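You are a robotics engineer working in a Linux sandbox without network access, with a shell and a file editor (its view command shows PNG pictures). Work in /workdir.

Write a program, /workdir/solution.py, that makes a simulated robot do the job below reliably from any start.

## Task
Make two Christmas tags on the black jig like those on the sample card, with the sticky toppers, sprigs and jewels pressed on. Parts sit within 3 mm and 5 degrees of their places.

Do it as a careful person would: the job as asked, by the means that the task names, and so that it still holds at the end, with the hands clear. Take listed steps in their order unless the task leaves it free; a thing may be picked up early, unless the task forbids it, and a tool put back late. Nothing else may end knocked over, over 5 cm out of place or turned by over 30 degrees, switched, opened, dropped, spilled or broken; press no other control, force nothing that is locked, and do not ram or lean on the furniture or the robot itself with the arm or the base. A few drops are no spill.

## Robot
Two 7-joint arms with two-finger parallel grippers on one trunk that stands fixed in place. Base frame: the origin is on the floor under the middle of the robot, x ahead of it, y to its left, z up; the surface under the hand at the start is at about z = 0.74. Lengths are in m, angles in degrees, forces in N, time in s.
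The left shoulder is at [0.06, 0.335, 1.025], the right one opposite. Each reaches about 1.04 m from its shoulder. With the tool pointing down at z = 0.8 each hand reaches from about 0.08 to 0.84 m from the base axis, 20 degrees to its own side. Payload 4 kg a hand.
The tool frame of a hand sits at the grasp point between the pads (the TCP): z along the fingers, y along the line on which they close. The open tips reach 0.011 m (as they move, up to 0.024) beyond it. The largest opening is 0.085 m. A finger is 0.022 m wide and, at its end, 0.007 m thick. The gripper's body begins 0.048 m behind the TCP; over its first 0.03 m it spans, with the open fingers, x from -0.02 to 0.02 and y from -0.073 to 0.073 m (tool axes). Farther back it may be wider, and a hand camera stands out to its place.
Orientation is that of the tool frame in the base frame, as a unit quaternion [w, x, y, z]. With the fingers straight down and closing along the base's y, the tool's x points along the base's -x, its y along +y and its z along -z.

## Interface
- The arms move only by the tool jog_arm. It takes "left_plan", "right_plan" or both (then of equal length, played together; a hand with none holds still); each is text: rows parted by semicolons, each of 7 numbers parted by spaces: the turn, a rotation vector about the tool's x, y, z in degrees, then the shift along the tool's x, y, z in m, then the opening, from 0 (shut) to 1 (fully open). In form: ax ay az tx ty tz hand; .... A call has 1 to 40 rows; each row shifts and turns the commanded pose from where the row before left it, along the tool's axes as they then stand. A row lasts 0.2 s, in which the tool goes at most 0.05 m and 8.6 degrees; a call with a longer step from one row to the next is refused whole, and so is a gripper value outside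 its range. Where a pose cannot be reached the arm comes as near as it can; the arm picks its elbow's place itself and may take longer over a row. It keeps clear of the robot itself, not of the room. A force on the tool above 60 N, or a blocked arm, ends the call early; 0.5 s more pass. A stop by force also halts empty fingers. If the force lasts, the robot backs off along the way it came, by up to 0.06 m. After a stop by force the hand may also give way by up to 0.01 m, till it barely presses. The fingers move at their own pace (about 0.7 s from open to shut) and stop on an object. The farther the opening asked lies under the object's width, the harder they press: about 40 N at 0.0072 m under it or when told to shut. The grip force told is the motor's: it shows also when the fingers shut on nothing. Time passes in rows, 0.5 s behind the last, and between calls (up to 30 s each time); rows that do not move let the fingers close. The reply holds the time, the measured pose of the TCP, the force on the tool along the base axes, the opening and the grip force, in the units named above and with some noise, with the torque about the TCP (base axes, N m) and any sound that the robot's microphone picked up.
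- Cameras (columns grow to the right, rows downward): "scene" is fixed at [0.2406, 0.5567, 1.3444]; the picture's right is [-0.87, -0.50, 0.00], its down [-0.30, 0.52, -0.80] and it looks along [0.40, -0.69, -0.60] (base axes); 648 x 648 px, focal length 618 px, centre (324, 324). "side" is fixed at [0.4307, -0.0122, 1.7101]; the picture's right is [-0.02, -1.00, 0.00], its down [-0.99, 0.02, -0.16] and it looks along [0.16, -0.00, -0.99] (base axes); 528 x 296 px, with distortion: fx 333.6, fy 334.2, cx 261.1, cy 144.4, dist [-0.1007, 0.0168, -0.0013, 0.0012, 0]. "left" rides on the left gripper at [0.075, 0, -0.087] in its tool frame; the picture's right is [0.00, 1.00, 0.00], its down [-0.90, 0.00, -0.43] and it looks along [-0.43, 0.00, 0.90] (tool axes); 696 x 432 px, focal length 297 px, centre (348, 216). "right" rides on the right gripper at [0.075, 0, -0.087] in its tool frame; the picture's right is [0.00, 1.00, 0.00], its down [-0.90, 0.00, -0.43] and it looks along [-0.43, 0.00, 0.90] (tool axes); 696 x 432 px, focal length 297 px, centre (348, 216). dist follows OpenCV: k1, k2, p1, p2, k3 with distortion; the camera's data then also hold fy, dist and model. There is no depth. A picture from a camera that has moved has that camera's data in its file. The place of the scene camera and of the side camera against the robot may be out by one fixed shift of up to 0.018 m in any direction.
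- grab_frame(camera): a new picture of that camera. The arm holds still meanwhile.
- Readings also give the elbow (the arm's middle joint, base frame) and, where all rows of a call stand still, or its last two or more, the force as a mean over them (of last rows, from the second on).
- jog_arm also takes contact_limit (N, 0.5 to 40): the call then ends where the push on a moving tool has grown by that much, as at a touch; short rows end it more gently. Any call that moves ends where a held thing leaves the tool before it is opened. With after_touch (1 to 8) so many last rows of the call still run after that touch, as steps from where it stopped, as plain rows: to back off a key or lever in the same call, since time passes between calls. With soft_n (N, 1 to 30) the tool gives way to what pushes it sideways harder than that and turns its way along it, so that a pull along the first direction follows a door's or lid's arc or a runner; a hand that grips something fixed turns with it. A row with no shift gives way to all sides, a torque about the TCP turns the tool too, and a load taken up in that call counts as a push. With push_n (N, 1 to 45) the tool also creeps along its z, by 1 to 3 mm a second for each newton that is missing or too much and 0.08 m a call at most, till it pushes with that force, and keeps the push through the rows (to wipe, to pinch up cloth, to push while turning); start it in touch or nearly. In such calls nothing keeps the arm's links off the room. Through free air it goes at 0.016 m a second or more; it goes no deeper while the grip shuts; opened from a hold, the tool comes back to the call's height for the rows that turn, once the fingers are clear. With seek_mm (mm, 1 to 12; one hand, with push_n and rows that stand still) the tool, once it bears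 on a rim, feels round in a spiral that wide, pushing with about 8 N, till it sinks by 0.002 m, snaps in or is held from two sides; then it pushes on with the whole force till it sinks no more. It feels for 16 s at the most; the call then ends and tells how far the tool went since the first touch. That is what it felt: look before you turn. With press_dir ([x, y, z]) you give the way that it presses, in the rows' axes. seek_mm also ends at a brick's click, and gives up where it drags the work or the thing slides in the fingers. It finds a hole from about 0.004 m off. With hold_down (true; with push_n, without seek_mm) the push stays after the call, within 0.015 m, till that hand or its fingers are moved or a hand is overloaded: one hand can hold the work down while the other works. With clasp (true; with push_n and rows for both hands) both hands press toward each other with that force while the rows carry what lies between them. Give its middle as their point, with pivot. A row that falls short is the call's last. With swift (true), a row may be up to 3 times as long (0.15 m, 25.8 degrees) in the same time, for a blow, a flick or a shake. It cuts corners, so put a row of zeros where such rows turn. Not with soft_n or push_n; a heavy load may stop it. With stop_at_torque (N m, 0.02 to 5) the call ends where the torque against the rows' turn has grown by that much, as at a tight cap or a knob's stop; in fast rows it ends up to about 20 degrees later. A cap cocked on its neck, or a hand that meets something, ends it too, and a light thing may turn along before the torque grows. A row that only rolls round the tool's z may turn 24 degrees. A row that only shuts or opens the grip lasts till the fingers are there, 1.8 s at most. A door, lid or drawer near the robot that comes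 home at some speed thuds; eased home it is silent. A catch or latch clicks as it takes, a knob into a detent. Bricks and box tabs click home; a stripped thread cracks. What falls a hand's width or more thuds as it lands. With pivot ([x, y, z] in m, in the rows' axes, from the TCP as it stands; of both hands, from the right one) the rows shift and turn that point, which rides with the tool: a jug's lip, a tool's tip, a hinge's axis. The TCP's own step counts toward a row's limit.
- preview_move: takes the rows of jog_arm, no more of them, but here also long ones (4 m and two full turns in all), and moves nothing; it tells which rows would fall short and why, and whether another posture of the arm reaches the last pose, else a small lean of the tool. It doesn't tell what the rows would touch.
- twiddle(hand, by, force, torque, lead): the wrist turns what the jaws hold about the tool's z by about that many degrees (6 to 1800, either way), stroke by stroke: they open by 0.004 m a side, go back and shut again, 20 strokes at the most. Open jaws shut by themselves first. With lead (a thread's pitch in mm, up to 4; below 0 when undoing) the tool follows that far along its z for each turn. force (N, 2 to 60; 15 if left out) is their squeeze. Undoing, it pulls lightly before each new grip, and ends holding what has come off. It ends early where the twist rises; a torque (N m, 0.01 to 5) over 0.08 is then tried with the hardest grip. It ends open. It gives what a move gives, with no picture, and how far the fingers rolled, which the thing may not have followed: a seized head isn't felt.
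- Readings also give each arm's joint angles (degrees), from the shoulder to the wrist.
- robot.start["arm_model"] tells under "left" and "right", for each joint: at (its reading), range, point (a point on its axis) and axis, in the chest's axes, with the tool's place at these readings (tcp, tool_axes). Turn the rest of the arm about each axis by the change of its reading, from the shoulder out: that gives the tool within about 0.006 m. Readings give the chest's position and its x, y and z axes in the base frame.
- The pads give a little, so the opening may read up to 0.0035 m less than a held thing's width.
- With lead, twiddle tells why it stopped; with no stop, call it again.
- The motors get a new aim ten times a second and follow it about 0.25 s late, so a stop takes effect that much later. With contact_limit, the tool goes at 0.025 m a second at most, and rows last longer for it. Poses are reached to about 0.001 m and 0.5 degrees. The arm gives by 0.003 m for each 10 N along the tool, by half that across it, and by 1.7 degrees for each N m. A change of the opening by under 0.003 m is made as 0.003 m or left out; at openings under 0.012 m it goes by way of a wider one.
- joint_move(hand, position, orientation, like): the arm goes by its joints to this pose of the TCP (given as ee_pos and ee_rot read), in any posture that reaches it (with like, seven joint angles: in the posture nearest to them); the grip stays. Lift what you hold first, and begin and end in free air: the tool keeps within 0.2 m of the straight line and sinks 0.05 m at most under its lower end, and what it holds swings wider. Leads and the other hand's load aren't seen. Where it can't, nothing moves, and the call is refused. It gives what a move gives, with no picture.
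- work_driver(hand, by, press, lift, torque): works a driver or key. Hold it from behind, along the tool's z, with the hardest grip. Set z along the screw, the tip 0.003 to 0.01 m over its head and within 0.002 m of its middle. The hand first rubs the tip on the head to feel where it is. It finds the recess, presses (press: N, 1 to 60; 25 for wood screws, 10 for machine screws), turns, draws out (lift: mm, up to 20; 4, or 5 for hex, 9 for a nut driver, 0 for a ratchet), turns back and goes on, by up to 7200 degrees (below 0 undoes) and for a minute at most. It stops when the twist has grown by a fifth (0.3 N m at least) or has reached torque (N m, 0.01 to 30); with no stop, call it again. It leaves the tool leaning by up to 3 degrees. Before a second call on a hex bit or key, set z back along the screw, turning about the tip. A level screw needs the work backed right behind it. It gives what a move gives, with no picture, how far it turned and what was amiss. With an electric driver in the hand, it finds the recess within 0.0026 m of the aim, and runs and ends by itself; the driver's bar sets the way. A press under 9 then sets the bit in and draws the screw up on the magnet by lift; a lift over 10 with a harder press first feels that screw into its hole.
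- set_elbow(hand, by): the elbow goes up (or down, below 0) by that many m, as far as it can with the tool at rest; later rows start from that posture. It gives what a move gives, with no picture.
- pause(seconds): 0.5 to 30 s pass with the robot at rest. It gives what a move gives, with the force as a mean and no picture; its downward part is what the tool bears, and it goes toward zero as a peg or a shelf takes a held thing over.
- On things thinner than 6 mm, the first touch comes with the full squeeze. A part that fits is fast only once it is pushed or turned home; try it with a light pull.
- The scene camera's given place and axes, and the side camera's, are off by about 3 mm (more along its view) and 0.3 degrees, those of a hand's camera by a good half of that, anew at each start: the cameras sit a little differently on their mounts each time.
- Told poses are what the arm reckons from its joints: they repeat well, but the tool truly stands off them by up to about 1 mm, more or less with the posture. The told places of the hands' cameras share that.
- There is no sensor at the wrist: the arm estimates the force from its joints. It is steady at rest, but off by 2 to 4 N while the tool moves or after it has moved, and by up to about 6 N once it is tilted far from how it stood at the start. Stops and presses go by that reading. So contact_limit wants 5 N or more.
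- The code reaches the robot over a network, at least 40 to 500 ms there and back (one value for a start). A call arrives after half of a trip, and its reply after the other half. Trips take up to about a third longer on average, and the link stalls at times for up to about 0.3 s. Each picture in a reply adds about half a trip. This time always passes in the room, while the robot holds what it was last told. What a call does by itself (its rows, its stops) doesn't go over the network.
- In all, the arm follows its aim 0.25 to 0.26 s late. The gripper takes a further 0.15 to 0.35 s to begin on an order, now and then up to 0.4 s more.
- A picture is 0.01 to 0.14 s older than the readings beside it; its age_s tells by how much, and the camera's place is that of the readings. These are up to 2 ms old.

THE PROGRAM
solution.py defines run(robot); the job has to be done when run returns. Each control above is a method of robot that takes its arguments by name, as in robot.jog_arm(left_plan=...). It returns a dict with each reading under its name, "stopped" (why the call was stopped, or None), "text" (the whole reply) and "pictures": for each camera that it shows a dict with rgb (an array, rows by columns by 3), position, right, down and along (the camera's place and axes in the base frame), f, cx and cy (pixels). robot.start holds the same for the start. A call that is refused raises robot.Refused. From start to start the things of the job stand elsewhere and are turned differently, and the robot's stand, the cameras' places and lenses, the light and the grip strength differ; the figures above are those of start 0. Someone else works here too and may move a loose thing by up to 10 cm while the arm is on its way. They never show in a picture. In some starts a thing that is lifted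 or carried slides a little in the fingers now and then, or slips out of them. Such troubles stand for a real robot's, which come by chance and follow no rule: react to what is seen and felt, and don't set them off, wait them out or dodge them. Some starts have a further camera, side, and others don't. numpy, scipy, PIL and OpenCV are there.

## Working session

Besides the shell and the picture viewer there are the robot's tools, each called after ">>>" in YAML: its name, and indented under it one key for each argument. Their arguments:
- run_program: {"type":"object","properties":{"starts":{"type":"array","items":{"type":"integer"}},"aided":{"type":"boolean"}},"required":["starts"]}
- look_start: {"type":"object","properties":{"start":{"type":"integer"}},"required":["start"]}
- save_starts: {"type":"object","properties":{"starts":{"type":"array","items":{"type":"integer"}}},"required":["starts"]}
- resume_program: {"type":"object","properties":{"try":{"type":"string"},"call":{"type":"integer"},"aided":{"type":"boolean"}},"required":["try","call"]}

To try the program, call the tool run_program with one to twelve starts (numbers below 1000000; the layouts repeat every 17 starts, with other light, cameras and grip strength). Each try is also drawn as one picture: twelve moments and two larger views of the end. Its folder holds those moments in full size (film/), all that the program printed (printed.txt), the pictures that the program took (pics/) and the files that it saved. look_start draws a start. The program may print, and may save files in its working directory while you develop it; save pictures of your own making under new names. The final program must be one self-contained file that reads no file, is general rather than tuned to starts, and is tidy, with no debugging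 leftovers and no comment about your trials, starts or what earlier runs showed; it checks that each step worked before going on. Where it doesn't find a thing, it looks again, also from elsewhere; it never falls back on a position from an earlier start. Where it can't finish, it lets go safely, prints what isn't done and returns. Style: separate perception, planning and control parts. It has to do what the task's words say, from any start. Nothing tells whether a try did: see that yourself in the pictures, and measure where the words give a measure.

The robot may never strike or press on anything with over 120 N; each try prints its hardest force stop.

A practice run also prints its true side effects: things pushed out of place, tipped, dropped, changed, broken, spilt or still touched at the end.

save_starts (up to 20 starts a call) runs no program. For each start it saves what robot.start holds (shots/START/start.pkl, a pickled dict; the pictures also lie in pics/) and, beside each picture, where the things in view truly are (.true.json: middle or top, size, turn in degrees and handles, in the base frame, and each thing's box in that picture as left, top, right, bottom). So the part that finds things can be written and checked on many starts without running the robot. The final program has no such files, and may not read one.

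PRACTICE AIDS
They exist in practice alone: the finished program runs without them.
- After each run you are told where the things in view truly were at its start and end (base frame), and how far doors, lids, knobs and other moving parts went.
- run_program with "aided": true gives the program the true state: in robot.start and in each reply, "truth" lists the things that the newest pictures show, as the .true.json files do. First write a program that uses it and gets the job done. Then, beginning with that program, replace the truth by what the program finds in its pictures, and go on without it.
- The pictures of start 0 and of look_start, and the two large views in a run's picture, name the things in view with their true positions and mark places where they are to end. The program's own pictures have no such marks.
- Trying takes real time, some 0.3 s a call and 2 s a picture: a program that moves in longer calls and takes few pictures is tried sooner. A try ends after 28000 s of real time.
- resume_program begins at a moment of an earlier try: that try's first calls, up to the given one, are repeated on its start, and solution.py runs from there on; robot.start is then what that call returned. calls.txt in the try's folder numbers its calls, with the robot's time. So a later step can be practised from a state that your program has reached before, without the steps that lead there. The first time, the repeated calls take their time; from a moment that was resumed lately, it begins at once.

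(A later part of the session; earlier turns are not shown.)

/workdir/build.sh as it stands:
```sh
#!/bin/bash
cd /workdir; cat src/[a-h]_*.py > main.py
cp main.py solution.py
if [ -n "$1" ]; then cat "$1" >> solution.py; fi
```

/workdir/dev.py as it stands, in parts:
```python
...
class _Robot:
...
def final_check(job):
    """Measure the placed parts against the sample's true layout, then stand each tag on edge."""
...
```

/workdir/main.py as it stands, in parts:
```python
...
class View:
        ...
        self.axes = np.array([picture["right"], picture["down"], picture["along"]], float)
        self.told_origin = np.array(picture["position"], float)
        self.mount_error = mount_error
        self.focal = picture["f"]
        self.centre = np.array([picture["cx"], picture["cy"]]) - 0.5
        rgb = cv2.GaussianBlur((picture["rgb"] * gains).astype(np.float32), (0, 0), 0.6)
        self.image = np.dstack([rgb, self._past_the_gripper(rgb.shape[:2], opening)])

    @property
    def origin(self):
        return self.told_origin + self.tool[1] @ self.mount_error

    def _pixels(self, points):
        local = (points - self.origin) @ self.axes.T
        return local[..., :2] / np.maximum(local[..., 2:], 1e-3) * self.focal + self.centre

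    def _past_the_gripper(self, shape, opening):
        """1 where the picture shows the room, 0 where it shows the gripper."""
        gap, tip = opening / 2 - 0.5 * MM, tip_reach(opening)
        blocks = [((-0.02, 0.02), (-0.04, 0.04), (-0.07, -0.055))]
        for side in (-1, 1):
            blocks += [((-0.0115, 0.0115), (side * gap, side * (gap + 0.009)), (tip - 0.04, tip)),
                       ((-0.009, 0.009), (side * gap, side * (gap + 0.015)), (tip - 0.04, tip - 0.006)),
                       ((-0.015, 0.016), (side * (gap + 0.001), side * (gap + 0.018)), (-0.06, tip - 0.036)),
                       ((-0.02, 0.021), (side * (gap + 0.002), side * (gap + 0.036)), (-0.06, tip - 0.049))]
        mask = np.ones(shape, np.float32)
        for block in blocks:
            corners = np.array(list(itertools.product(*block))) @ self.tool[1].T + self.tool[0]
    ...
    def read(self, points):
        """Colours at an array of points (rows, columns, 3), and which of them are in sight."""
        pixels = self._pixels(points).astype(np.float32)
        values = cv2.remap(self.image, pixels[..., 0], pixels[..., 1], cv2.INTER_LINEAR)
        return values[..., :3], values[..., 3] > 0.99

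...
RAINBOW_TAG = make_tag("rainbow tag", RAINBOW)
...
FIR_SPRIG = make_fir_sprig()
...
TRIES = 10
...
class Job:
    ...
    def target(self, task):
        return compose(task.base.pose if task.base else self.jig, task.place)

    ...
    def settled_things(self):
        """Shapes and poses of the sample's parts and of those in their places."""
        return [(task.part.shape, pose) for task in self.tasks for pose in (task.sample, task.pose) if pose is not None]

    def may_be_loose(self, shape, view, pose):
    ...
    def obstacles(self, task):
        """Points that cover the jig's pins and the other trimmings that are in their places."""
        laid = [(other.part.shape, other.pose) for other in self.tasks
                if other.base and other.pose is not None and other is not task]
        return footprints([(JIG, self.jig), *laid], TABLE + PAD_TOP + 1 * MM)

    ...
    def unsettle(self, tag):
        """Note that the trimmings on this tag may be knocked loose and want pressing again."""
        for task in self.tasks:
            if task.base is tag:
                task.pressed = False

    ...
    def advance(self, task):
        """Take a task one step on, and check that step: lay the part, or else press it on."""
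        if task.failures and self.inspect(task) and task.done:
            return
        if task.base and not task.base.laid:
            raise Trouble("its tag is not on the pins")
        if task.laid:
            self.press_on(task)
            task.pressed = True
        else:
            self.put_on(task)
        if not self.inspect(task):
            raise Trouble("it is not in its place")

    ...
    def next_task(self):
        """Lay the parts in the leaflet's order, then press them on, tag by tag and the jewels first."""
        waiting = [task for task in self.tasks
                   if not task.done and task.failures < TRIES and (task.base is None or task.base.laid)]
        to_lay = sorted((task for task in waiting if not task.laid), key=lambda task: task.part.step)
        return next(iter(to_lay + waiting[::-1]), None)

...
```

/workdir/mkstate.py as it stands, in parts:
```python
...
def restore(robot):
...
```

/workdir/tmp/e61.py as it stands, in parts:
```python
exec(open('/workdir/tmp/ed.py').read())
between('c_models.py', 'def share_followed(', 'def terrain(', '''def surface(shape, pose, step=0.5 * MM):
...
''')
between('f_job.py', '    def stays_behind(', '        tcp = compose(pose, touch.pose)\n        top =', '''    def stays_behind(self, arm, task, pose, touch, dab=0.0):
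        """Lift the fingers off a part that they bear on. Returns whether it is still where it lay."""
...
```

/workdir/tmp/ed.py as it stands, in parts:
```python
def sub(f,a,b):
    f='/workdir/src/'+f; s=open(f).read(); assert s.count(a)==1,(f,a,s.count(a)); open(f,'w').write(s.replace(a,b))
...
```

```bash
cd /workdir && cat > tmp/e62.py <<'EOF'
exec(open('/workdir/tmp/ed.py').read())
sub('f_job.py', '''    @property
    def done(self):
        return self.laid and (self.base is None or self.pressed)
''', '''    @property
    def has_footing(self):
        return self.base is None or self.base.laid

    @property
    def settled(self):
        return self.laid and self.has_footing

    @property
    def done(self):
        return self.settled and (self.base is None or self.pressed)
''')
sub('f_job.py', '''        return [(task.part.shape, pose) for task in self.tasks for pose in (task.sample, task.pose) if pose is not None]
''', '''        return ([(task.part.shape, task.sample) for task in self.tasks]
                + [(task.part.shape, task.pose) for task in self.tasks if task.settled])
''')
sub('f_job.py', "if other.base and other.pose is not None and other is not task]", "if other.base and other.settled and other is not task]")
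sub('f_job.py', "        if task.base and not task.base.laid:\n", "        if not task.has_footing:\n")
sub('f_job.py', '''        waiting = [task for task in self.tasks
                   if not task.done and task.failures < TRIES and (task.base is None or task.base.laid)]
''', '''        waiting = [task for task in self.tasks if task.has_footing and not task.done and task.failures < TRIES]
''')
EOF
./py tmp/e62.py; ./build.sh
cat > tmp/x62.py <<'EOF'
def run(robot):
    job = restore(_Robot(robot))
    for task in job.tasks:
        task.laid = task.pressed = True; task.left_at = task.pose = job.target(task)
    tag = [t for t in job.tasks if t.part.shape is RAINBOW_TAG][0]; job.unsettle(tag)
    [t for t in job.tasks if t.part.shape is FIR_SPRIG][0].failures = 1
    job.prepare = lambda: None
    job.run(); job.tasks = [t for t in job.tasks if t is tag or t.base is tag]; final_check(job)
EOF
(cat main.py dev.py; ./py mkstate.py 078_start13; cat tmp/x62.py) > solution.py; ./py -c "import solution"
```

```text
(no output)
```

>>> resume_program:
  try: "080_start13"
  call: 1049
  aided: true

```text
start 13: the program ran to its end; ended at 1957 s after 303 calls; force stops 0; side effects: none; picture: runs/082_start13/film.png
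truly, at the start (base frame, m): thick rainbow tag middle [0.748, 0.144, 0.763], turned -92.0 degrees; white joy topper middle [0.597, 0.115, 0.765], turned -92.0 degrees; fir sprig middle [0.781, 0.071, 0.765], turned -92.0 degrees; berry sprig middle [0.726, 0.072, 0.765], turned -92.0 degrees; silver jewel middle [0.671, 0.073, 0.765], turned -92.0 degrees; thick burgundy tag middle [0.707, -0.312, 0.763], turned -92.0 degrees; gold joy topper middle [0.558, -0.274, 0.765], turned -92.0 degrees; gold jewel middle [0.744, -0.241, 0.765], turned -92.0 degrees; gold jewel middle [0.689, -0.239, 0.765], turned -92.0 degrees; gold jewel middle [0.634, -0.237, 0.765], turned -92.0 degrees; burgundy trimmings board middle [0.643, -0.277, 0.751], turned -92.0 degrees; red album page middle [0.659, 0.28, 0.757], turned -90.0 degrees; letter s block middle [0.645, -0.39, 0.752], turned -85.0 degrees; rainbow trimmings board middle [0.682, 0.113, 0.751], turned -92.0 degrees; gold album cover middle [0.745, 0.28, 0.757], turned -90.0 degrees; letter r block middle [0.645, -0.455, 0.752], turned -88.0 degrees
truly, at the end (base frame, m): thick rainbow tag middle [0.4, 0.153, 0.741], turned -88.0 degrees; white joy topper middle [0.396, 0.154, 0.745], turned -88.0 degrees; fir sprig middle [0.429, 0.157, 0.744], turned -81.0 degrees; berry sprig middle [0.356, 0.16, 0.744], turned -89.0 degrees; silver jewel middle [0.369, 0.133, 0.745], turned 18.0 degrees; thick burgundy tag middle [0.675, -0.117, 0.757], turned -90.0 degrees; gold joy topper middle [0.672, -0.117, 0.76], turned -90.0 degrees; gold jewel middle [0.646, -0.135, 0.761], turned -89.0 degrees; gold jewel middle [0.634, -0.111, 0.761], turned -90.0 degrees; gold jewel middle [0.707, -0.102, 0.761], turned -89.0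 degrees; letter s block middle [0.645, -0.39, 0.752], turned -85.0 degrees; letter r block middle [0.645, -0.455, 0.752], turned -88.0 degrees; burgundy trimmings board middle [0.643, -0.277, 0.751], turned -92.0 degrees; red album page middle [0.659, 0.28, 0.757], turned -90.0 degrees; album back middle [0.705, 0.46, 0.751], turned -90.0 degrees; letter x block middle [0.725, -0.39, 0.752], turned -93.0 degrees
silver jewel CLING followed v3 0.38,0.38 TRUE 646 -50 z759 yaw 124 tilt 4
silver jewel on the rainbow tag: it is not in its place
board (682.1 113.3 740.0 -1.7)
board (682.3 113.1 740.0 -1.7)
board (682.2 113.3 740.0 -1.8)
Both tags are made.
FINAL thick rainbow tag z [0.756, 0.758] white  1.0/0, fir sp 1.4/-1, berry 2.3/-1, silver 1.0
BONDS tilt 80 berry  ok, fir sp ok, white  ok, silver ok
BONDS test broke off: it slipped from the fingers
```

```bash
cd /workdir && cp -r src tmp/src_v11 && ./build.sh dev.py && ./py -c "import solution"
```

```text
(no output)
```

>>> run_program:
  starts: [34,36,37,39,40,41,42,43,45,47]
  aided: true

```text
start 34: the program ran to its end; ended at 822 s after 464 calls; force stops 0; side effects: none; picture: runs/083_start34/film.png
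truly, at the start (base frame, m): thick rainbow tag middle [0.722, 0.191, 0.763], turned -91.0 degrees; white joy topper middle [0.571, 0.161, 0.765], turned -91.0 degrees; fir sprig middle [0.755, 0.119, 0.765], turned -91.0 degrees; berry sprig middle [0.7, 0.119, 0.765], turned -91.0 degrees; silver jewel middle [0.645, 0.12, 0.765], turned -91.0 degrees; thick burgundy tag middle [0.695, -0.261, 0.763], turned -98.0 degrees; gold joy topper middle [0.552, -0.208, 0.765], turned -98.0 degrees; gold jewel middle [0.74, -0.194, 0.765], turned -98.0 degrees; gold jewel middle [0.686, -0.186, 0.765], turned -98.0 degrees; gold jewel middle [0.631, -0.179, 0.765], turned -98.0 degrees; red album page middle [0.559, 0.33, 0.757], turned -90.0 degrees; gold album cover middle [0.645, 0.33, 0.757], turned -90.0 degrees; rainbow trimmings board middle [0.656, 0.16, 0.751], turned -91.0 degrees; page rest middle [0.645, 0.33, 0.748], turned -90.0 degrees; blue album page middle [0.731, 0.33, 0.757], turned -90.0 degrees; burgundy trimmings board middle [0.636, -0.22, 0.751], turned -98.0 degrees
truly, at the end (base frame, m): thick rainbow tag middle [0.402, 0.15, 0.741], turned -90.0 degrees; white joy topper middle [0.397, 0.15, 0.744], turned -89.0 degrees; fir sprig middle [0.433, 0.153, 0.744], turned -81.0 degrees; berry sprig middle [0.36, 0.159, 0.745], turned -90.0 degrees; silver jewel middle [0.37, 0.131, 0.745], turned 19.0 degrees; thick burgundy tag middle [0.4, -0.152, 0.741], turned -90.0 degrees; gold joy topper middle [0.397, -0.152, 0.744], turned -89.0 degrees; gold jewel middle [0.372, -0.17, 0.745], turned -89.0 degrees; gold jewel middle [0.431, -0.137, 0.745], turned -89.0 degrees; gold jewel middle [0.36, -0.146, 0.745], turned -89.0 degrees; letter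 r block middle [0.545, -0.405, 0.752], turned -88.0 degrees; letter s block middle [0.545, -0.34, 0.752], turned -85.0 degrees; red album page middle [0.559, 0.33, 0.757], turned -90.0 degrees; red wedge middle [0.625, -0.405, 0.75], turned -90.0 degrees; letter x block middle [0.625, -0.34, 0.752], turned -93.0 degrees; gold album cover middle [0.645, 0.33, 0.757], turned -90.0 degrees
Both tags are made.
END t 739.6 cpu 115 call 432
FINAL thick burgundy tag z [0.756, 0.758] gold j 0.7/2, gold j 1.0, gold j 0.9, gold j 1.3
BONDS tilt 80 gold t ok, gold j ok, gold j ok, gold j ok
FINAL thick rainbow tag z [0.756, 0.758] white  0.2/0, fir sp 0.4/1, berry 1.4/0, silver 1.6
BONDS tilt 80 berry  ok, fir sp ok, white  ok, silver ok

start 36: the program ran to its end; ended at 863 s after 527 calls; force stops 0; side effects: none; picture: runs/083_start36/film.png
truly, at the start (base frame, m): thick rainbow tag middle [0.664, 0.131, 0.763], turned -98.0 degrees; white joy topper middle [0.511, 0.12, 0.765], turned -98.0 degrees; fir sprig middle [0.688, 0.055, 0.765], turned -98.0 degrees; berry sprig middle [0.633, 0.062, 0.765], turned -98.0 degrees; silver jewel middle [0.579, 0.07, 0.765], turned -98.0 degrees; thick burgundy tag middle [0.717, -0.294, 0.763], turned -89.0 degrees; gold joy topper middle [0.567, -0.263, 0.765], turned -89.0 degrees; gold jewel middle [0.751, -0.221, 0.765], turned -89.0 degrees; gold jewel middle [0.696, -0.222, 0.765], turned -89.0 degrees; gold jewel middle [0.641, -0.222, 0.765], turned -89.0 degrees; burgundy trimmings board middle [0.652, -0.262, 0.751], turned -89.0 degrees; letter s block middle [0.545, -0.39, 0.752], turned -85.0 degrees; letter x block middle [0.625, -0.39, 0.752], turned -93.0 degrees; letter r block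 middle [0.545, -0.455, 0.752], turned -88.0 degrees; letter e block middle [0.705, -0.39, 0.752], turned -95.0 degrees; red wedge middle [0.625, -0.455, 0.75], turned -90.0 degrees
truly, at the end (base frame, m): thick rainbow tag middle [0.399, 0.15, 0.741], turned -90.0 degrees; white joy topper middle [0.396, 0.15, 0.744], turned -90.0 degrees; fir sprig middle [0.43, 0.153, 0.744], turned -81.0 degrees; berry sprig middle [0.359, 0.158, 0.745], turned -89.0 degrees; silver jewel middle [0.369, 0.132, 0.745], turned 16.0 degrees; thick burgundy tag middle [0.402, -0.15, 0.741], turned -90.0 degrees; gold joy topper middle [0.398, -0.15, 0.744], turned -90.0 degrees; gold jewel middle [0.433, -0.134, 0.745], turned -89.0 degrees; gold jewel middle [0.363, -0.387, 0.743], turned 85.0 degrees; gold jewel middle [0.775, -0.178, 0.743], turned -116.0 degrees; letter s block middle [0.545, -0.39, 0.752], turned -85.0 degrees; letter r block middle [0.545, -0.455, 0.752], turned -88.0 degrees; red album page middle [0.559, 0.28, 0.757], turned -90.0 degrees; letter x block middle [0.625, -0.39, 0.752], turned -93.0 degrees; album back middle [0.605, 0.46, 0.751], turned -90.0 degrees; red wedge middle [0.625, -0.455, 0.75], turned -90.0 degrees
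fir sprig CLING followed v86 1.00 TRUE 606 -29 z762 yaw 8 tilt 3
fir sprig on the rainbow tag: it clung to the fingers
Both tags are made.
END t 780.3 cpu 118 call 493
FINAL thick burgundy tag z [0.756, 0.758] gold j 1.4/1, gold j 2.1, gold j 2.2, gold j 1.9
BONDS tilt 80 gold t ok, gold j LOST, gold j ok, gold j LOST
FINAL thick rainbow tag z [0.756, 0.758] white  1.0/0, fir sp 1.2/-0, berry 0.9/1, silver 1.0
BONDS tilt 80 berry  ok, fir sp ok, white  ok, silver ok

start 37: the program ran to its end; ended at 2002 s after 1233 calls; force stops 0; side effects: none; picture: runs/083_start37/film.png
truly, at the start (base frame, m): thick rainbow tag middle [0.726, 0.254, 0.763], turned -86.0 degrees; white joy topper middle [0.579, 0.211, 0.765], turned -86.0 degrees; fir sprig middle [0.766, 0.184, 0.765], turned -86.0 degrees; berry sprig middle [0.711, 0.18, 0.765], turned -86.0 degrees; silver jewel middle [0.656, 0.176, 0.765], turned -86.0 degrees; thick burgundy tag middle [0.793, -0.191, 0.763], turned -85.0 degrees; gold joy topper middle [0.641, -0.172, 0.765], turned -85.0 degrees; gold jewel middle [0.822, -0.116, 0.765], turned -85.0 degrees; gold jewel middle [0.767, -0.121, 0.765], turned -85.0 degrees; gold jewel middle [0.712, -0.126, 0.765], turned -85.0 degrees; rainbow trimmings board middle [0.664, 0.217, 0.751], turned -86.0 degrees; red album page middle [0.609, 0.38, 0.757], turned -90.0 degrees; gold album cover middle [0.695, 0.38, 0.757], turned -90.0 degrees; page rest middle [0.695, 0.38, 0.748], turned -90.0 degrees; blue album page middle [0.781, 0.38, 0.757], turned -90.0 degrees; picket fence middle [0.175, -0.815, 0.765], turned -180.0 degrees
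truly, at the end (base frame, m): thick rainbow tag middle [0.398, 0.151, 0.741], turned -90.0 degrees; white joy topper middle [0.394, 0.152, 0.745], turned -90.0 degrees; fir sprig middle [0.428, 0.154, 0.744], turned -82.0 degrees; berry sprig middle [0.357, 0.159, 0.745], turned -90.0 degrees; silver jewel middle [0.365, 0.133, 0.745], turned -158.0 degrees; thick burgundy tag middle [0.399, -0.15, 0.741], turned -90.0 degrees; gold joy topper middle [0.394, -0.149, 0.745], turned -90.0 degrees; gold jewel middle [0.359, -0.144, 0.745], turned 125.0 degrees; gold jewel middle [0.371, -0.168, 0.745], turned -51.0 degrees; letter r block middle [0.595, -0.355, 0.752], turned -88.0 degrees; red album page middle [0.609, 0.38, 0.757], turned -90.0 degrees; letter s block middle [0.595, -0.29, 0.752], turned -85.0 degrees; red wedge middle [0.675, -0.355, 0.75], turned -90.0 degrees; type holder middle [0.655, -0.48, 0.748], turned -90.0 degrees; letter x block middle [0.675, -0.29, 0.752], turned -93.0 degrees; gold album cover middle [0.695, 0.38, 0.757], turned -90.0 degrees
burgundy tag: it is not in its place
gold topper on the burgundy tag: it is not in its place
board (726.0 -164.6 740.0 5.0)
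gold topper on the burgundy tag: it slipped from the fingers
board (726.0 -164.4 740.0 5.1)
fir sprig CLING followed v127 1.25 TRUE 655 72 z758 yaw 8 tilt 0
fir sprig on the rainbow tag: it clung to the fingers
silver jewel on the rainbow tag: nothing was felt under the fingers
board (664.7 218.0 740.0 3.6)
silver jewel on the rainbow tag: it had to be set straight first
board (665.1 217.8 740.0 3.6)
silver jewel CLING followed v154 0.88 TRUE 595 49 z765 yaw -67 tilt 1
silver jewel CLING followed v156 -0.25,-0.12 TRUE 595 49 z761 yaw -67 tilt 14
silver jewel CLING followed v159 -0.25,0.50 TRUE 594 49 z763 yaw -67 tilt 4
silver jewel on the rainbow tag: it clung to the fingers
gold jewel on the burgundy tag: it is not in its place
board (725.8 -163.4 740.0 5.1)
gold jewel CLING followed v242 1.00 TRUE 657 -3 z765 yaw 1 tilt 0
gold jewel on the burgundy tag: it clung to the fingers
gold jewel on the burgundy tag: it is not in its place
board (725.7 -163.0 740.0 5.1)
burgundy tag: it would not go down in its place
board (725.8 -163.3 740.0 5.1)
Both tags are made.
END t 1925.7 cpu 286 call 1202
FINAL thick burgundy tag z [0.756, 0.758] gold j 1.1/1, gold j 1.1, gold j 2.5, gold j 0.8
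BONDS tilt 80 gold t ok, gold j ok, gold j ok, gold j ok
FINAL thick rainbow tag z [0.756, 0.758] white  1.0/0, fir sp 0.4/-0, berry 0.4/0, silver 1.6
BONDS tilt 80 berry  ok, fir sp ok, white  ok, silver ok

start 39: the program ran to its end; ended at 916 s after 457 calls; force stops 0; side effects: none; picture: runs/083_start39/film.png
truly, at the start (base frame, m): thick rainbow tag middle [0.59, 0.241, 0.763], turned -84.0 degrees; white joy topper middle [0.444, 0.192, 0.765], turned -84.0 degrees; fir sprig middle [0.632, 0.173, 0.765], turned -84.0 degrees; berry sprig middle [0.577, 0.166, 0.765], turned -84.0 degrees; silver jewel middle [0.523, 0.16, 0.765], turned -84.0 degrees; thick burgundy tag middle [0.613, -0.202, 0.763], turned -85.0 degrees; gold joy topper middle [0.461, -0.182, 0.765], turned -85.0 degrees; gold jewel middle [0.641, -0.126, 0.765], turned -85.0 degrees; gold jewel middle [0.586, -0.131, 0.765], turned -85.0 degrees; gold jewel middle [0.532, -0.136, 0.765], turned -85.0 degrees; burgundy trimmings board middle [0.545, -0.175, 0.751], turned -85.0 degrees; letter s block middle [0.495, -0.29, 0.752], turned -85.0 degrees; red album page middle [0.509, 0.38, 0.757], turned -90.0 degrees; rainbow trimmings board middle [0.529, 0.201, 0.751], turned -84.0 degrees; letter x block middle [0.575, -0.29, 0.752], turned -93.0 degrees; gold album cover middle [0.595, 0.38, 0.757], turned -90.0 degrees
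truly, at the end (base frame, m): thick rainbow tag middle [0.401, 0.151, 0.754], turned -90.0 degrees; white joy topper middle [0.395, 0.152, 0.757], turned -90.0 degrees; fir sprig middle [0.43, 0.154, 0.765], turned -83.0 degrees; berry sprig middle [0.36, 0.16, 0.748], turned -90.0 degrees; silver jewel middle [0.369, 0.132, 0.751], turned 54.0 degrees; thick burgundy tag middle [0.608, -0.187, 0.763], turned -86.0 degrees; gold joy topper middle [0.604, -0.186, 0.767], turned -86.0 degrees; gold jewel middle [0.566, -0.182, 0.765], turned -104.0 degrees; gold jewel middle [0.638, -0.169, 0.763], turned -85.0 degrees; gold jewel middle [0.581, -0.204, 0.772], turned -86.0 degrees; red album page middle [0.509, 0.38, 0.757], turned -90.0 degrees; letter r block middle [0.495, -0.355, 0.752], turned -88.0 degrees; letter s block middle [0.495, -0.29, 0.752], turned -85.0 degrees; red wedge middle [0.575, -0.355, 0.75], turned -90.0 degrees; gold album cover middle [0.595, 0.38, 0.757], turned -90.0 degrees; type holder middle [0.555, -0.48, 0.748], turned -90.0 degrees
silver jewel on the rainbow tag: it is not in its place
Both tags are made.
END t 849.1 cpu 116 call 431
FINAL thick burgundy tag z [0.756, 0.758] gold j 1.3/2, gold j 0.1, gold j 0.9, gold j 1.3
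BONDS test broke off: it slipped from the fingers
FINAL thick rainbow tag z [0.756, 0.758] white  0.2/0, fir sp 1.3/-0, berry 0.7/0, silver 2.0
BONDS tilt 80 berry  ok, fir sp ok, white  ok, silver ok

start 40: the program ran to its end; ended at 1007 s after 635 calls; force stops 0; side effects: none; picture: runs/083_start40/film.png
truly, at the start (base frame, m): thick rainbow tag middle [0.741, 0.203, 0.763], turned -93.0 degrees; white joy topper middle [0.59, 0.177, 0.765], turned -93.0 degrees; fir sprig middle [0.773, 0.129, 0.765], turned -93.0 degrees; berry sprig middle [0.718, 0.131, 0.765], turned -93.0 degrees; silver jewel middle [0.663, 0.133, 0.765], turned -93.0 degrees; thick burgundy tag middle [0.739, -0.259, 0.763], turned -88.0 degrees; gold joy topper middle [0.588, -0.232, 0.765], turned -88.0 degrees; gold jewel middle [0.771, -0.185, 0.765], turned -88.0 degrees; gold jewel middle [0.716, -0.187, 0.765], turned -88.0 degrees; gold jewel middle [0.661, -0.189, 0.765], turned -88.0 degrees; letter s block middle [0.545, -0.34, 0.752], turned -85.0 degrees; letter x block middle [0.625, -0.34, 0.752], turned -93.0 degrees; red album page middle [0.559, 0.33, 0.757], turned -90.0 degrees; letter r block middle [0.545, -0.405, 0.752], turned -88.0 degrees; burgundy trimmings board middle [0.673, -0.229, 0.751], turned -88.0 degrees; rainbow trimmings board middle [0.675, 0.173, 0.751], turned -93.0 degrees
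truly, at the end (base frame, m): thick rainbow tag middle [0.399, 0.15, 0.741], turned -90.0 degrees; white joy topper middle [0.395, 0.15, 0.744], turned -90.0 degrees; fir sprig middle [0.429, 0.154, 0.745], turned -82.0 degrees; berry sprig middle [0.358, 0.159, 0.745], turned -91.0 degrees; silver jewel middle [0.367, 0.132, 0.745], turned 18.0 degrees; thick burgundy tag middle [0.401, -0.151, 0.741], turned -90.0 degrees; gold joy topper middle [0.397, -0.152, 0.745], turned -90.0 degrees; gold jewel middle [0.36, -0.145, 0.745], turned -90.0 degrees; gold jewel middle [0.433, -0.136, 0.745], turned -89.0 degrees; gold jewel middle [0.371, -0.168, 0.745], turned -90.0 degrees; letter r block middle [0.545, -0.405, 0.752], turned -88.0 degrees; letter s block middle [0.545, -0.34, 0.752], turned -85.0 degrees; red album page middle [0.559, 0.33, 0.757], turned -90.0 degrees; letter x block middle [0.625, -0.34, 0.752], turned -93.0 degrees; gold album cover middle [0.645, 0.33, 0.757], turned -90.0 degrees; page rest middle [0.645, 0.33, 0.748], turned -90.0 degrees
fir sprig on the rainbow tag: it is not in its place
board (674.7 172.0 740.0 -2.7)
board (674.9 171.9 740.0 -2.7)
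Both tags are made.
END t 928.7 cpu 172 call 602
FINAL thick burgundy tag z [0.756, 0.758] gold j 0.4/1, gold j 0.9, gold j 2.1, gold j 1.6
BONDS tilt 80 gold t ok, gold j ok, gold j ok, gold j ok
FINAL thick rainbow tag z [0.756, 0.758] white  1.0/0, fir sp 0.9/-0, berry 0.4/0, silver 1.2
BONDS tilt 80 berry  ok, fir sp ok, white  ok, silver ok

start 41: the program ran to its end; ended at 949 s after 548 calls; force stops 0; side effects: none; picture: runs/083_start41/film.png
truly, at the start (base frame, m): thick rainbow tag middle [0.725, 0.205, 0.763], turned -89.0 degrees; white joy topper middle [0.575, 0.17, 0.765], turned -89.0 degrees; fir sprig middle [0.76, 0.134, 0.765], turned -89.0 degrees; berry sprig middle [0.706, 0.132, 0.765], turned -89.0 degrees; silver jewel middle [0.651, 0.131, 0.765], turned -89.0 degrees; thick burgundy tag middle [0.648, -0.244, 0.763], turned -90.0 degrees; gold joy topper middle [0.498, -0.211, 0.765], turned -90.0 degrees; gold jewel middle [0.682, -0.17, 0.765], turned -90.0 degrees; gold jewel middle [0.627, -0.171, 0.765], turned -90.0 degrees; gold jewel middle [0.572, -0.171, 0.765], turned -90.0 degrees; burgundy trimmings board middle [0.583, -0.211, 0.751], turned -90.0 degrees; red album page middle [0.559, 0.33, 0.757], turned -90.0 degrees; letter s block middle [0.545, -0.34, 0.752], turned -85.0 degrees; rainbow trimmings board middle [0.66, 0.171, 0.751], turned -89.0 degrees; letter x block middle [0.625, -0.34, 0.752], turned -93.0 degrees; gold album cover middle [0.645, 0.33, 0.757], turned -90.0 degrees
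truly, at the end (base frame, m): thick rainbow tag middle [0.399, 0.149, 0.741], turned -91.0 degrees; white joy topper middle [0.395, 0.149, 0.745], turned -91.0 degrees; fir sprig middle [0.43, 0.152, 0.745], turned -83.0 degrees; berry sprig middle [0.359, 0.159, 0.744], turned -91.0 degrees; silver jewel middle [0.367, 0.131, 0.745], turned 54.0 degrees; thick burgundy tag middle [0.4, -0.15, 0.741], turned -90.0 degrees; gold joy topper middle [0.396, -0.15, 0.745], turned -91.0 degrees; letter r block middle [0.545, -0.405, 0.752], turned -88.0 degrees; letter s block middle [0.545, -0.34, 0.752], turned -85.0 degrees; red album page middle [0.559, 0.33, 0.757], turned -90.0 degrees; red wedge middle [0.625, -0.405, 0.75], turned -90.0 degrees; letter x block middle [0.625, -0.34, 0.752], turned -93.0 degrees; gold album cover middle [0.645, 0.33, 0.757], turned -90.0 degrees; page rest middle [0.645, 0.33, 0.748], turned -90.0 degrees; burgundy trimmings board middle [0.582, -0.212, 0.751], turned -90.0 degrees; album back middle [0.605, 0.51, 0.751], turned -90.0 degrees
gold topper CLING followed v110 1.00 TRUE 570 -68 z763 yaw -1 tilt 0
gold topper on the burgundy tag: it clung to the fingers
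gold jewel CLING followed v116 0.88 TRUE 546 -86 z763 yaw 0 tilt 6
gold jewel on the burgundy tag: it clung to the fingers
Both tags are made.
END t 865.2 cpu 116 call 515
FINAL thick burgundy tag z [0.756, 0.758] gold j 0.4/1, gold j 1.3, gold j 0.9, gold j 1.2
BONDS tilt 80 gold t ok, gold j ok, gold j ok, gold j ok
FINAL thick rainbow tag z [0.756, 0.758] white  1.0/0, fir sp 1.2/-1, berry 1.1/0, silver 1.2
BONDS tilt 79 berry  ok, fir sp ok, white  ok, silver ok

start 42: the program ran to its end; ended at 1424 s after 790 calls; force stops 0; side effects: none; picture: runs/083_start42/film.png
truly, at the start (base frame, m): thick rainbow tag middle [0.713, 0.131, 0.763], turned -93.0 degrees; white joy topper middle [0.562, 0.105, 0.765], turned -93.0 degrees; fir sprig middle [0.745, 0.057, 0.765], turned -93.0 degrees; berry sprig middle [0.69, 0.059, 0.765], turned -93.0 degrees; silver jewel middle [0.635, 0.061, 0.765], turned -93.0 degrees; thick burgundy tag middle [0.653, -0.301, 0.763], turned -95.0 degrees; gold joy topper middle [0.507, -0.254, 0.765], turned -95.0 degrees; gold jewel middle [0.695, -0.232, 0.765], turned -95.0 degrees; gold jewel middle [0.64, -0.227, 0.765], turned -95.0 degrees; gold jewel middle [0.586, -0.222, 0.765], turned -95.0 degrees; burgundy trimmings board middle [0.592, -0.262, 0.751], turned -95.0 degrees; letter s block middle [0.595, -0.39, 0.752], turned -85.0 degrees; rainbow trimmings board middle [0.647, 0.101, 0.751], turned -93.0 degrees; red album page middle [0.609, 0.28, 0.757], turned -90.0 degrees; letter r block middle [0.595, -0.455, 0.752], turned -88.0 degrees; letter x block middle [0.675, -0.39, 0.752], turned -93.0 degrees
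truly, at the end (base frame, m): thick rainbow tag middle [0.4, 0.151, 0.741], turned -90.0 degrees; white joy topper middle [0.397, 0.151, 0.745], turned -89.0 degrees; fir sprig middle [0.431, 0.154, 0.745], turned -82.0 degrees; berry sprig middle [0.359, 0.16, 0.744], turned -90.0 degrees; silver jewel middle [0.369, 0.131, 0.745], turned 19.0 degrees; thick burgundy tag middle [0.397, -0.149, 0.741], turned -90.0 degrees; gold joy topper middle [0.393, -0.149, 0.745], turned -90.0 degrees; gold jewel middle [0.356, -0.143, 0.745], turned -90.0 degrees; gold jewel middle [0.368, -0.167, 0.745], turned -89.0 degrees; gold jewel middle [0.429, -0.133, 0.745], turned -89.0 degrees; letter s block middle [0.595, -0.39, 0.752], turned -85.0 degrees; letter r block middle [0.595, -0.455, 0.752], turned -88.0 degrees; red album page middle [0.609, 0.28, 0.757], turned -90.0 degrees; burgundy trimmings board middle [0.592, -0.262, 0.751], turned -96.0 degrees; letter x block middle [0.675, -0.39, 0.752], turned -93.0 degrees; album back middle [0.655, 0.46, 0.751], turned -90.0 degrees
berry sprig on the rainbow tag: it slipped from the fingers
board (644.7 100.7 740.0 -2.9)
berry sprig on the rainbow tag: it had to be set straight first
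board (644.8 100.3 740.0 -3.0)
berry sprig on the rainbow tag: it slipped from the fingers
board (645.0 100.6 740.0 -3.0)
fir sprig on the rainbow tag: it slipped from the fingers
board (644.5 101.0 740.0 -2.8)
fir sprig on the rainbow tag: it had to be set straight first
board (644.8 100.9 740.0 -2.8)
fir sprig on the rainbow tag: it had to be set straight first
board (644.9 101.0 740.0 -2.8)
berry sprig CLING followed v145 1.00 TRUE 584 -22 z762 yaw -1 tilt 2
berry sprig on the rainbow tag: it clung to the fingers
fir sprig CLING followed v163 1.25 TRUE 655 -28 z758 yaw 8 tilt 0
fir sprig on the rainbow tag: it clung to the fingers
Both tags are made.
END t 1346.7 cpu 318 call 758
FINAL thick burgundy tag z [0.756, 0.758] gold j 1.2/1, gold j 0.4, gold j 0.8, gold j 1.7
BONDS tilt 80 gold t ok, gold j ok, gold j ok, gold j ok
FINAL thick rainbow tag z [0.756, 0.758] white  1.6/1, fir sp 0.9/-0, berry 1.4/1, silver 1.0
BONDS tilt 80 berry  ok, fir sp ok, white  ok, silver ok

start 43: the program ran to its end; ended at 788 s after 463 calls; force stops 0; side effects: none; picture: runs/083_start43/film.png
truly, at the start (base frame, m): thick rainbow tag middle [0.596, 0.196, 0.763], turned -86.0 degrees; white joy topper middle [0.449, 0.152, 0.765], turned -86.0 degrees; fir sprig middle [0.636, 0.127, 0.765], turned -86.0 degrees; berry sprig middle [0.582, 0.122, 0.765], turned -86.0 degrees; silver jewel middle [0.527, 0.118, 0.765], turned -86.0 degrees; thick burgundy tag middle [0.638, -0.247, 0.763], turned -82.0 degrees; gold joy topper middle [0.485, -0.234, 0.765], turned -82.0 degrees; gold jewel middle [0.663, -0.17, 0.765], turned -82.0 degrees; gold jewel middle [0.609, -0.177, 0.765], turned -82.0 degrees; gold jewel middle [0.554, -0.185,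 0.765], turned -82.0 degrees; rainbow trimmings board middle [0.534, 0.158, 0.751], turned -86.0 degrees; red album page middle [0.559, 0.33, 0.757], turned -90.0 degrees; gold album cover middle [0.645, 0.33, 0.757], turned -90.0 degrees; page rest middle [0.645, 0.33, 0.748], turned -90.0 degrees; letter s block middle [0.545, -0.34, 0.752], turned -85.0 degrees; burgundy trimmings board middle [0.569, -0.223, 0.751], turned -82.0 degrees
truly, at the end (base frame, m): thick rainbow tag middle [0.401, 0.152, 0.754], turned -90.0 degrees; white joy topper middle [0.396, 0.151, 0.757], turned -90.0 degrees; fir sprig middle [0.43, 0.155, 0.765], turned -82.0 degrees; berry sprig middle [0.361, 0.161, 0.748], turned -90.0 degrees; silver jewel middle [0.37, 0.133, 0.751], turned 55.0 degrees; thick burgundy tag middle [0.401, -0.152, 0.749], turned -91.0 degrees; gold joy topper middle [0.398, -0.151, 0.752], turned -91.0 degrees; gold jewel middle [0.433, -0.137, 0.751], turned -91.0 degrees; gold jewel middle [0.372, -0.168, 0.756], turned -90.0 degrees; gold jewel middle [0.36, -0.145, 0.75], turned -91.0 degrees; letter r block middle [0.545, -0.405, 0.752], turned -88.0 degrees; letter s block middle [0.545, -0.34, 0.752], turned -85.0 degrees; red album page middle [0.559, 0.33, 0.757], turned -90.0 degrees; red wedge middle [0.625, -0.405, 0.75], turned -90.0 degrees; letter x block middle [0.625, -0.34, 0.752], turned -93.0 degrees; burgundy trimmings board middle [0.57, -0.224, 0.751], turned -82.0 degrees
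Both tags are made.
END t 710.6 cpu 114 call 432
FINAL thick burgundy tag z [0.756, 0.758] gold j 1.2/1, gold j 0.4, gold j 0.4, gold j 0.4
BONDS tilt 80 gold t ok, gold j ok, gold j ok, gold j ok
FINAL thick rainbow tag z [0.756, 0.758] white  0.2/0, fir sp 0.4/-0, berry 1.1/0, silver 1.0
BONDS tilt 80 berry  ok, fir sp ok, white  ok, silver ok

start 45: the program ran to its end; ended at 1156 s after 573 calls; force stops 0; side effects: none; picture: runs/083_start45/film.png
truly, at the start (base frame, m): thick rainbow tag middle [0.561, 0.198, 0.763], turned -81.0 degrees; white joy topper middle [0.418, 0.142, 0.765], turned -81.0 degrees; fir sprig middle [0.607, 0.133, 0.765], turned -81.0 degrees; berry sprig middle [0.552, 0.123, 0.765], turned -81.0 degrees; silver jewel middle [0.498, 0.114, 0.765], turned -81.0 degrees; thick burgundy tag middle [0.659, -0.264, 0.763], turned -88.0 degrees; gold joy topper middle [0.508, -0.237, 0.765], turned -88.0 degrees; gold jewel middle [0.691, -0.19, 0.765], turned -88.0 degrees; gold jewel middle [0.636, -0.192, 0.765], turned -88.0 degrees; gold jewel middle [0.581, -0.194, 0.765], turned -88.0 degrees; red album page middle [0.509, 0.33, 0.757], turned -90.0 degrees; letter s block middle [0.495, -0.34, 0.752], turned -85.0 degrees; rainbow trimmings board middle [0.502, 0.155, 0.751], turned -81.0 degrees; burgundy trimmings board middle [0.593, -0.234, 0.751], turned -88.0 degrees; letter x block middle [0.575, -0.34, 0.752], turned -93.0 degrees; gold album cover middle [0.595, 0.33, 0.757], turned -90.0 degrees
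truly, at the end (base frame, m): thick rainbow tag middle [0.4, 0.15, 0.762], turned -90.0 degrees; white joy topper middle [0.396, 0.149, 0.765], turned -90.0 degrees; fir sprig middle [0.43, 0.152, 0.773], turned -83.0 degrees; berry sprig middle [0.36, 0.159, 0.756], turned -91.0 degrees; silver jewel middle [0.368, 0.131, 0.758], turned 55.0 degrees; thick burgundy tag middle [0.396, -0.143, 0.741], turned -89.0 degrees; gold joy topper middle [0.393, -0.143, 0.745], turned -89.0 degrees; gold jewel middle [0.354, -0.138, 0.745], turned -88.0 degrees; gold jewel middle [0.368, -0.161, 0.745], turned -96.0 degrees; gold jewel middle [0.428, -0.128, 0.745], turned -16.0 degrees; letter r block middle [0.495, -0.405, 0.752], turned -88.0 degrees; letter s block middle [0.495, -0.34, 0.752], turned -85.0 degrees; red album page middle [0.509, 0.33, 0.757], turned -90.0 degrees; red wedge middle [0.575, -0.405, 0.75], turned -90.0 degrees; letter x block middle [0.575, -0.34, 0.752], turned -93.0 degrees; gold album cover middle [0.595, 0.33, 0.757], turned -90.0 degrees
gold jewel on the burgundy tag: it slipped from the fingers
board (592.0 -233.0 740.0 2.3)
gold jewel on the burgundy tag: it had to be set straight first
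board (592.0 -232.9 740.0 2.3)
gold jewel on the burgundy tag: it slipped from the fingers
board (591.7 -233.2 740.0 2.2)
Both tags are made.
END t 1072.0 cpu 148 call 541
FINAL thick burgundy tag z [0.756, 0.758] gold j 1.4/1, gold j 1.4, gold j 0.8, gold j 1.2
BONDS tilt 81 gold t ok, gold j ok, gold j ok, gold j ok
BONDS test broke off: it slipped from the fingers
FINAL thick rainbow tag z [0.756, 0.758] white  0.2/0, fir sp 0.4/-1, berry 0.7/-1, silver 1.6
BONDS tilt 80 berry  ok, fir sp ok, white  ok, silver ok

start 47: the program ran to its end; ended at 819 s after 469 calls; force stops 0; side effects: none; picture: runs/083_start47/film.png
truly, at the start (base frame, m): thick rainbow tag middle [0.748, 0.144, 0.763], turned -92.0 degrees; white joy topper middle [0.597, 0.115, 0.765], turned -92.0 degrees; fir sprig middle [0.781, 0.071, 0.765], turned -92.0 degrees; berry sprig middle [0.726, 0.072, 0.765], turned -92.0 degrees; silver jewel middle [0.671, 0.073, 0.765], turned -92.0 degrees; thick burgundy tag middle [0.707, -0.312, 0.763], turned -92.0 degrees; gold joy topper middle [0.558, -0.274, 0.765], turned -92.0 degrees; gold jewel middle [0.744, -0.241, 0.765], turned -92.0 degrees; gold jewel middle [0.689, -0.239, 0.765], turned -92.0 degrees; gold jewel middle [0.634, -0.237, 0.765], turned -92.0 degrees; burgundy trimmings board middle [0.643, -0.277, 0.751], turned -92.0 degrees; rainbow trimmings board middle [0.682, 0.113, 0.751], turned -92.0 degrees; red album page middle [0.659, 0.28, 0.757], turned -90.0 degrees; letter s block middle [0.645, -0.39, 0.752], turned -85.0 degrees; letter r block middle [0.645, -0.455, 0.752], turned -88.0 degrees; gold album cover middle [0.745, 0.28, 0.757], turned -90.0 degrees
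truly, at the end (base frame, m): thick rainbow tag middle [0.4, 0.149, 0.741], turned -90.0 degrees; white joy topper middle [0.397, 0.15, 0.745], turned -90.0 degrees; fir sprig middle [0.432, 0.152, 0.744], turned -84.0 degrees; berry sprig middle [0.359, 0.158, 0.744], turned -90.0 degrees; silver jewel middle [0.369, 0.132, 0.745], turned 18.0 degrees; thick burgundy tag middle [0.401, -0.15, 0.741], turned -90.0 degrees; gold joy topper middle [0.398, -0.15, 0.745], turned -91.0 degrees; gold jewel middle [0.433, -0.135, 0.745], turned -89.0 degrees; gold jewel middle [0.373, -0.167, 0.745], turned -89.0 degrees; gold jewel middle [0.361, -0.144, 0.745], turned -90.0 degrees; letter s block middle [0.645, -0.39, 0.752], turned -85.0 degrees; letter r block middle [0.645, -0.455, 0.752], turned -88.0 degrees; burgundy trimmings board middle [0.643, -0.279, 0.751], turned -92.0 degrees; red album page middle [0.659, 0.28, 0.757], turned -90.0 degrees; album back middle [0.705, 0.46, 0.751], turned -90.0 degrees; letter x block middle [0.725, -0.39, 0.752], turned -93.0 degrees
Both tags are made.
END t 735.5 cpu 115 call 436
FINAL thick burgundy tag z [0.756, 0.758] gold j 1.8/1, gold j 0.8, gold j 1.0, gold j 1.4
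BONDS tilt 80 gold t ok, gold j ok, gold j ok, gold j ok
FINAL thick rainbow tag z [0.756, 0.758] white  1.0/0, fir sp 1.3/-2, berry 0.4/0, silver 0.2
BONDS tilt 80 berry  ok, fir sp ok, white  ok, silver ok
```

```bash
cd /workdir; awk '/== gold jewel on the burgundy tag PRESS/{f=1} f{print}' runs/083_start36/dev.txt | cut -c1-160 | head -40; for r in runs/083_* runs/078_*; do echo -n "$r: "; awk '/^== /{j=($3=="jewel")} j&&/press F/{gsub(/\[/,"[ ");gsub(/\]/," ]"); printf "%s|%s|%s ", $6, $11, $19}' $r/dev.txt; echo; done
```

```text
== gold jewel on the burgundy tag PRESS 0 (546.4 -135.5 758.0 -0.3) t 678.2 cpu 114 call 423
      track v111 gold jewel rel (0.1 0.3 0.0 0.0) abs (546.7 -135.6 758.0 -0.3) q 1.00 TRUE 546 -135 z758 yaw 1 tilt 0
   press F [ 1.2 -0.4  4.8] calls 2 dz -2.4 (543.4 -136.4 784.4 14.6) pitch -0 w 11.2 call 434
    followed v113 0.12,0.00 TRUE 547 -136 z758 yaw 0 tilt 0
      track v114 gold jewel rel (0.7 -1.6 0.0 0.0) abs (547.4 -137.2 758.0 -0.3) q 1.00 TRUE 547 -136 z758 yaw 0 tilt 0
      track v115 burgundy tag rel (-0.8 -0.6 0.0 -0.6) abs (574.5 -118.8 756.0 -0.4) q 0.90 freez 0.0 TRUE 575 -118 z756 yaw 0 tilt 0
      track v115 gold jewel rel (1.6 -1.6 0.0 0.0) abs (547.3 -137.3 758.0 -0.4) q 1.00 TRUE 547 -136 z758 yaw 0 tilt 0
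      track v116 burgundy tag rel (-1.2 -0.5 0.0 -0.6) abs (574.1 -118.7 756.0 -0.4) q 0.95 freez 0.0 TRUE 575 -118 z756 yaw 0 tilt 0
      track v116 gold jewel rel (1.1 -2.5 0.0 0.0) abs (546.5 -138.1 758.0 -0.4) q 1.00 TRUE 547 -136 z758 yaw 0 tilt 0
== gold jewel on the burgundy tag PRESS 0 (605.5 -104.7 758.0 -0.4) t 710.0 cpu 115 call 444
      track v117 gold jewel rel (0.1 -0.3 0.0 0.0) abs (606.5 -103.1 758.0 0.1) q 1.00 TRUE 606 -102 z758 yaw 1 tilt 0
   press F [-0.8  1.1  4.9] calls 2 dz -2.4 (606.4 -103.2 784.4 15.4) pitch -0 w 11.2 call 451
    followed v119 0.12,0.12 TRUE 606 -102 z758 yaw 1 tilt 0
      track v120 gold jewel rel (-0.2 0.2 0.0 0.0) abs (606.3 -102.9 758.0 0.1) q 1.00 TRUE 606 -102 z758 yaw 1 tilt 0
      track v121 burgundy tag rel (-0.7 -0.1 0.0 -0.4) abs (574.7 -118.4 756.0 -0.3) q 0.96 freez -0.2 TRUE 575 -118 z756 yaw 0 tilt 0
      track v121 gold jewel rel (0.5 1.3 0.0 0.0) abs (606.5 -103.0 758.0 -0.3) q 0.94 TRUE 606 -102 z758 yaw 1 tilt 0
== gold jewel on the burgundy tag PRESS 0 (534.0 -112.1 758.0 -0.3) t 731.4 cpu 115 call 459
      track v122 gold jewel rel (-0.6 -0.1 0.0 0.0) abs (534.2 -111.4 758.0 0.1) q 1.00 TRUE 534 -111 z758 yaw 1 tilt 0
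   press F [2.4 0.1 4.9] calls 2 dz -2.5 (533.8 -111.8 784.3 15.3) pitch -0 w 11.2 call 466
    followed v124 0.00,-0.12 TRUE 534 -111 z758 yaw 0 tilt 0
      track v125 gold jewel rel (-0.5 -0.3 0.0 0.0) abs (533.7 -111.7 758.0 0.1) q 1.00 TRUE 534 -111 z758 yaw 0 tilt 0
      track v126 burgundy tag rel (-1.3 -1.5 0.0 -0.9) abs (574.1 -119.7 756.0 -0.7) q 0.90 freez -0.4 TRUE 575 -119 z756 yaw 0 tilt 0
      track v126 gold jewel rel (-0.1 1.4 0.0 0.0) abs (533.4 -111.7 758.0 -0.7) q 1.00 TRUE 534 -111 z758 yaw 0 tilt 0
== gold topper on the burgundy tag PRESS 0 (569.8 -119.4 758.0 -1.9) t 751.2 cpu 116 call 474
      track v127 gold topper rel (-1.2 -1.2 0.0 -0.2) abs (570.5 -118.9 758.0 -1.2) q 0.73 TRUE 571 -118 z758 yaw 0 tilt 0
   press F [-0.5  0.8  5.5] calls 1 dz -0.8 (570.6 -119.3 786.6 -1.0) pitch -0 w 0.0 call 480
    followed v129 0.00,0.00 TRUE 571 -118 z758 yaw 0 tilt 0
      track v130 gold topper rel (-0.5 -0.3 0.0 -0.1) abs (570.0 -119.2 758.0 -1.3) q 0.73 TRUE 571 -118 z758 yaw 0 tilt 0
      track v131 burgundy tag rel (-1.6 -1.7 0.0 -0.6) abs (573.8 -119.9 756.0 -0.5) q 0.92 freez -0.6 TRUE 574 -119 z756 yaw 0 tilt 0
      track v132 burgundy tag rel (-1.9 -1.3 0.0 -0.4) abs (573.4 -119.5 756.0 -0.3) q 0.93 freez -0.2 TRUE 574 -119 z756 yaw 0 tilt 0
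      track v133 burgundy tag rel (-1.6 -1.1 0.0 -0.2) abs (573.7 -119.3 756.0 -0.1) q 0.96 freez -0.5 TRUE 574 -119 z756 yaw 0 tilt 0
      track v133 gold topper rel (0.8 0.1 0.0 0.0) abs (570.3 -119.0 758.0 -1.2) q 0.82 TRUE 571 -118 z758 yaw 0 tilt 0
Both tags are made.
END t 780.3 cpu 118 call 493
FINAL thick burgundy tag z [0.756, 0.758] gold j 1.4/1, gold j 2.1, gold j 2.2, gold j 1.9
   grasp True call 496 want 58.0 got 58.0 force 19.0 at (573.4 -118.8 771.3 0.2)
BONDS tilt 80 gold t ok, gold j LOST, gold j ok, gold j LOST
FINAL thick rainbow tag z [0.756, 0.758] white  1.0/0, fir sp 1.2/-0, berry 0.9/1, silver 1.0
   grasp True call 511 want 58.0 got 58.0 force 18.2 at (574.8 -31.5 770.5 0.3)
BONDS tilt 80 berry  ok, fir sp ok, white  ok, silver ok
runs/083_start34: 5.6|-2.2|10.3 5.7|-1.6|11.2 4.2|-1.3|10.3 5.9|-1.2|10.8 
runs/083_start36: 5.2|-2.1|10.8 5.|-2.6|11.2 4.8|-2.4|11.2 4.9|-2.4|11.2 4.9|-2.5|11.2 
runs/083_start37: 5.5|-2.3|10.8 4.8|-2.7|11.7 6.9|-0.8|0.0 10.7|-0.8|0.0 8.8|-0.7|0.0 5.2|-2.2|10.8 4.8|-1.4|10.3 4.5|-1.3|10.8 5.1|-1.4|10.3 4.7|-1.5|10.8 4.7|-1.6|10.8 5.4|-1.8|10.8 8.3|-0.5|0.0 5.4|-1.6|10.8 7.6|-1.3|10.3 4.3|-1.2|10.3 5.2|-1.5|10.8 
runs/083_start39: 5.8|-2.3|10.9 5.1|-1.6|10.9 4.7|-1.5|10.6 5.1|-1.7|10.6 
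runs/083_start40: 5.|-2.3|10.8 5.2|-2.3|10.8 4.7|-2.3|10.8 5.2|-1.9|11.2 4.4|-1.5|10.4 4.8|-1.4|10.8 
runs/083_start41: 6.|-2.2|10.8 5.2|-1.5|10.5 5.3|-1.4|10.5 5.|-1.1|10.5 6.|-1.9|11.1 7.8|-0.6|0.0 4.2|-1.4|10.5 4.2|-1.4|10.5 5.5|-1.6|10.5 
runs/083_start42: 5.9|-1.9|10.3 4.5|-1.9|10.3 4.9|-2.0|10.3 5.3|-1.6|10.3 5.7|-1.7|10.3 6.3|-1.7|10.8 
runs/083_start43: 5.3|-2.3|10.9 6.4|-1.5|10.9 4.9|-1.3|10.4 5.|-1.2|10.4 
runs/083_start45: 4.7|-2.2|10.8 5.9|-1.5|10.8 6.1|-2.1|11.2 4.7|-1.4|10.8 
runs/083_start47: 5.3|-2.6|10.9 5.5|-1.5|10.5 5.3|-1.4|10.5 5.5|-1.4|10.5 
runs/078_start1: 4.9|-2.6|10.8 5.3|-1.5|10.8 4.3|-1.3|10.3 5.1|-1.5|10.3 
runs/078_start10: 4.7|-2.2|10.9 5.7|-1.4|11.3 5.4|-1.5|10.9 5.|-2.2|11.3 9.9|-0.5|0.0 5.|-1.8|11.3 4.2|-2.5|11.7 10.9|-0.7|0.0 4.9|-1.4|10.9 4.2|-1.5|10.9 5.3|-1.8|10.9 
runs/078_start13: 5.|-2.0|10.9 7.4|-0.3|0.0 8.9|-0.6|0.0 8.1|-0.2|0.0 8.9|-0.6|0.0 8.9|-0.3|0.0 8.1|-0.6|0.0 8.2|-0.5|0.0 9.9|-0.6|0.0 5.3|-2.1|11.3 7.9|-1.0|0.8 4.9|-1.4|10.5 5.1|-1.5|10.5 4.2|-1.5|10.5 
runs/078_start27: 5.6|-1.9|10.3 5.5|-2.0|10.6 5.2|-2.0|10.3 5.1|-1.3|10.3 5.2|-1.1|10.3 5.6|-1.3|10.3 
runs/078_start30: 4.8|-2.0|10.3 4.6|-1.8|10.3 5.5|-1.5|10.3 5.7|-1.5|10.8 4.9|-1.6|10.3 
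runs/078_start4: 4.5|-2.1|10.8 5.7|-1.7|10.4 5.5|-1.6|10.4 6.7|-1.6|10.8 
```

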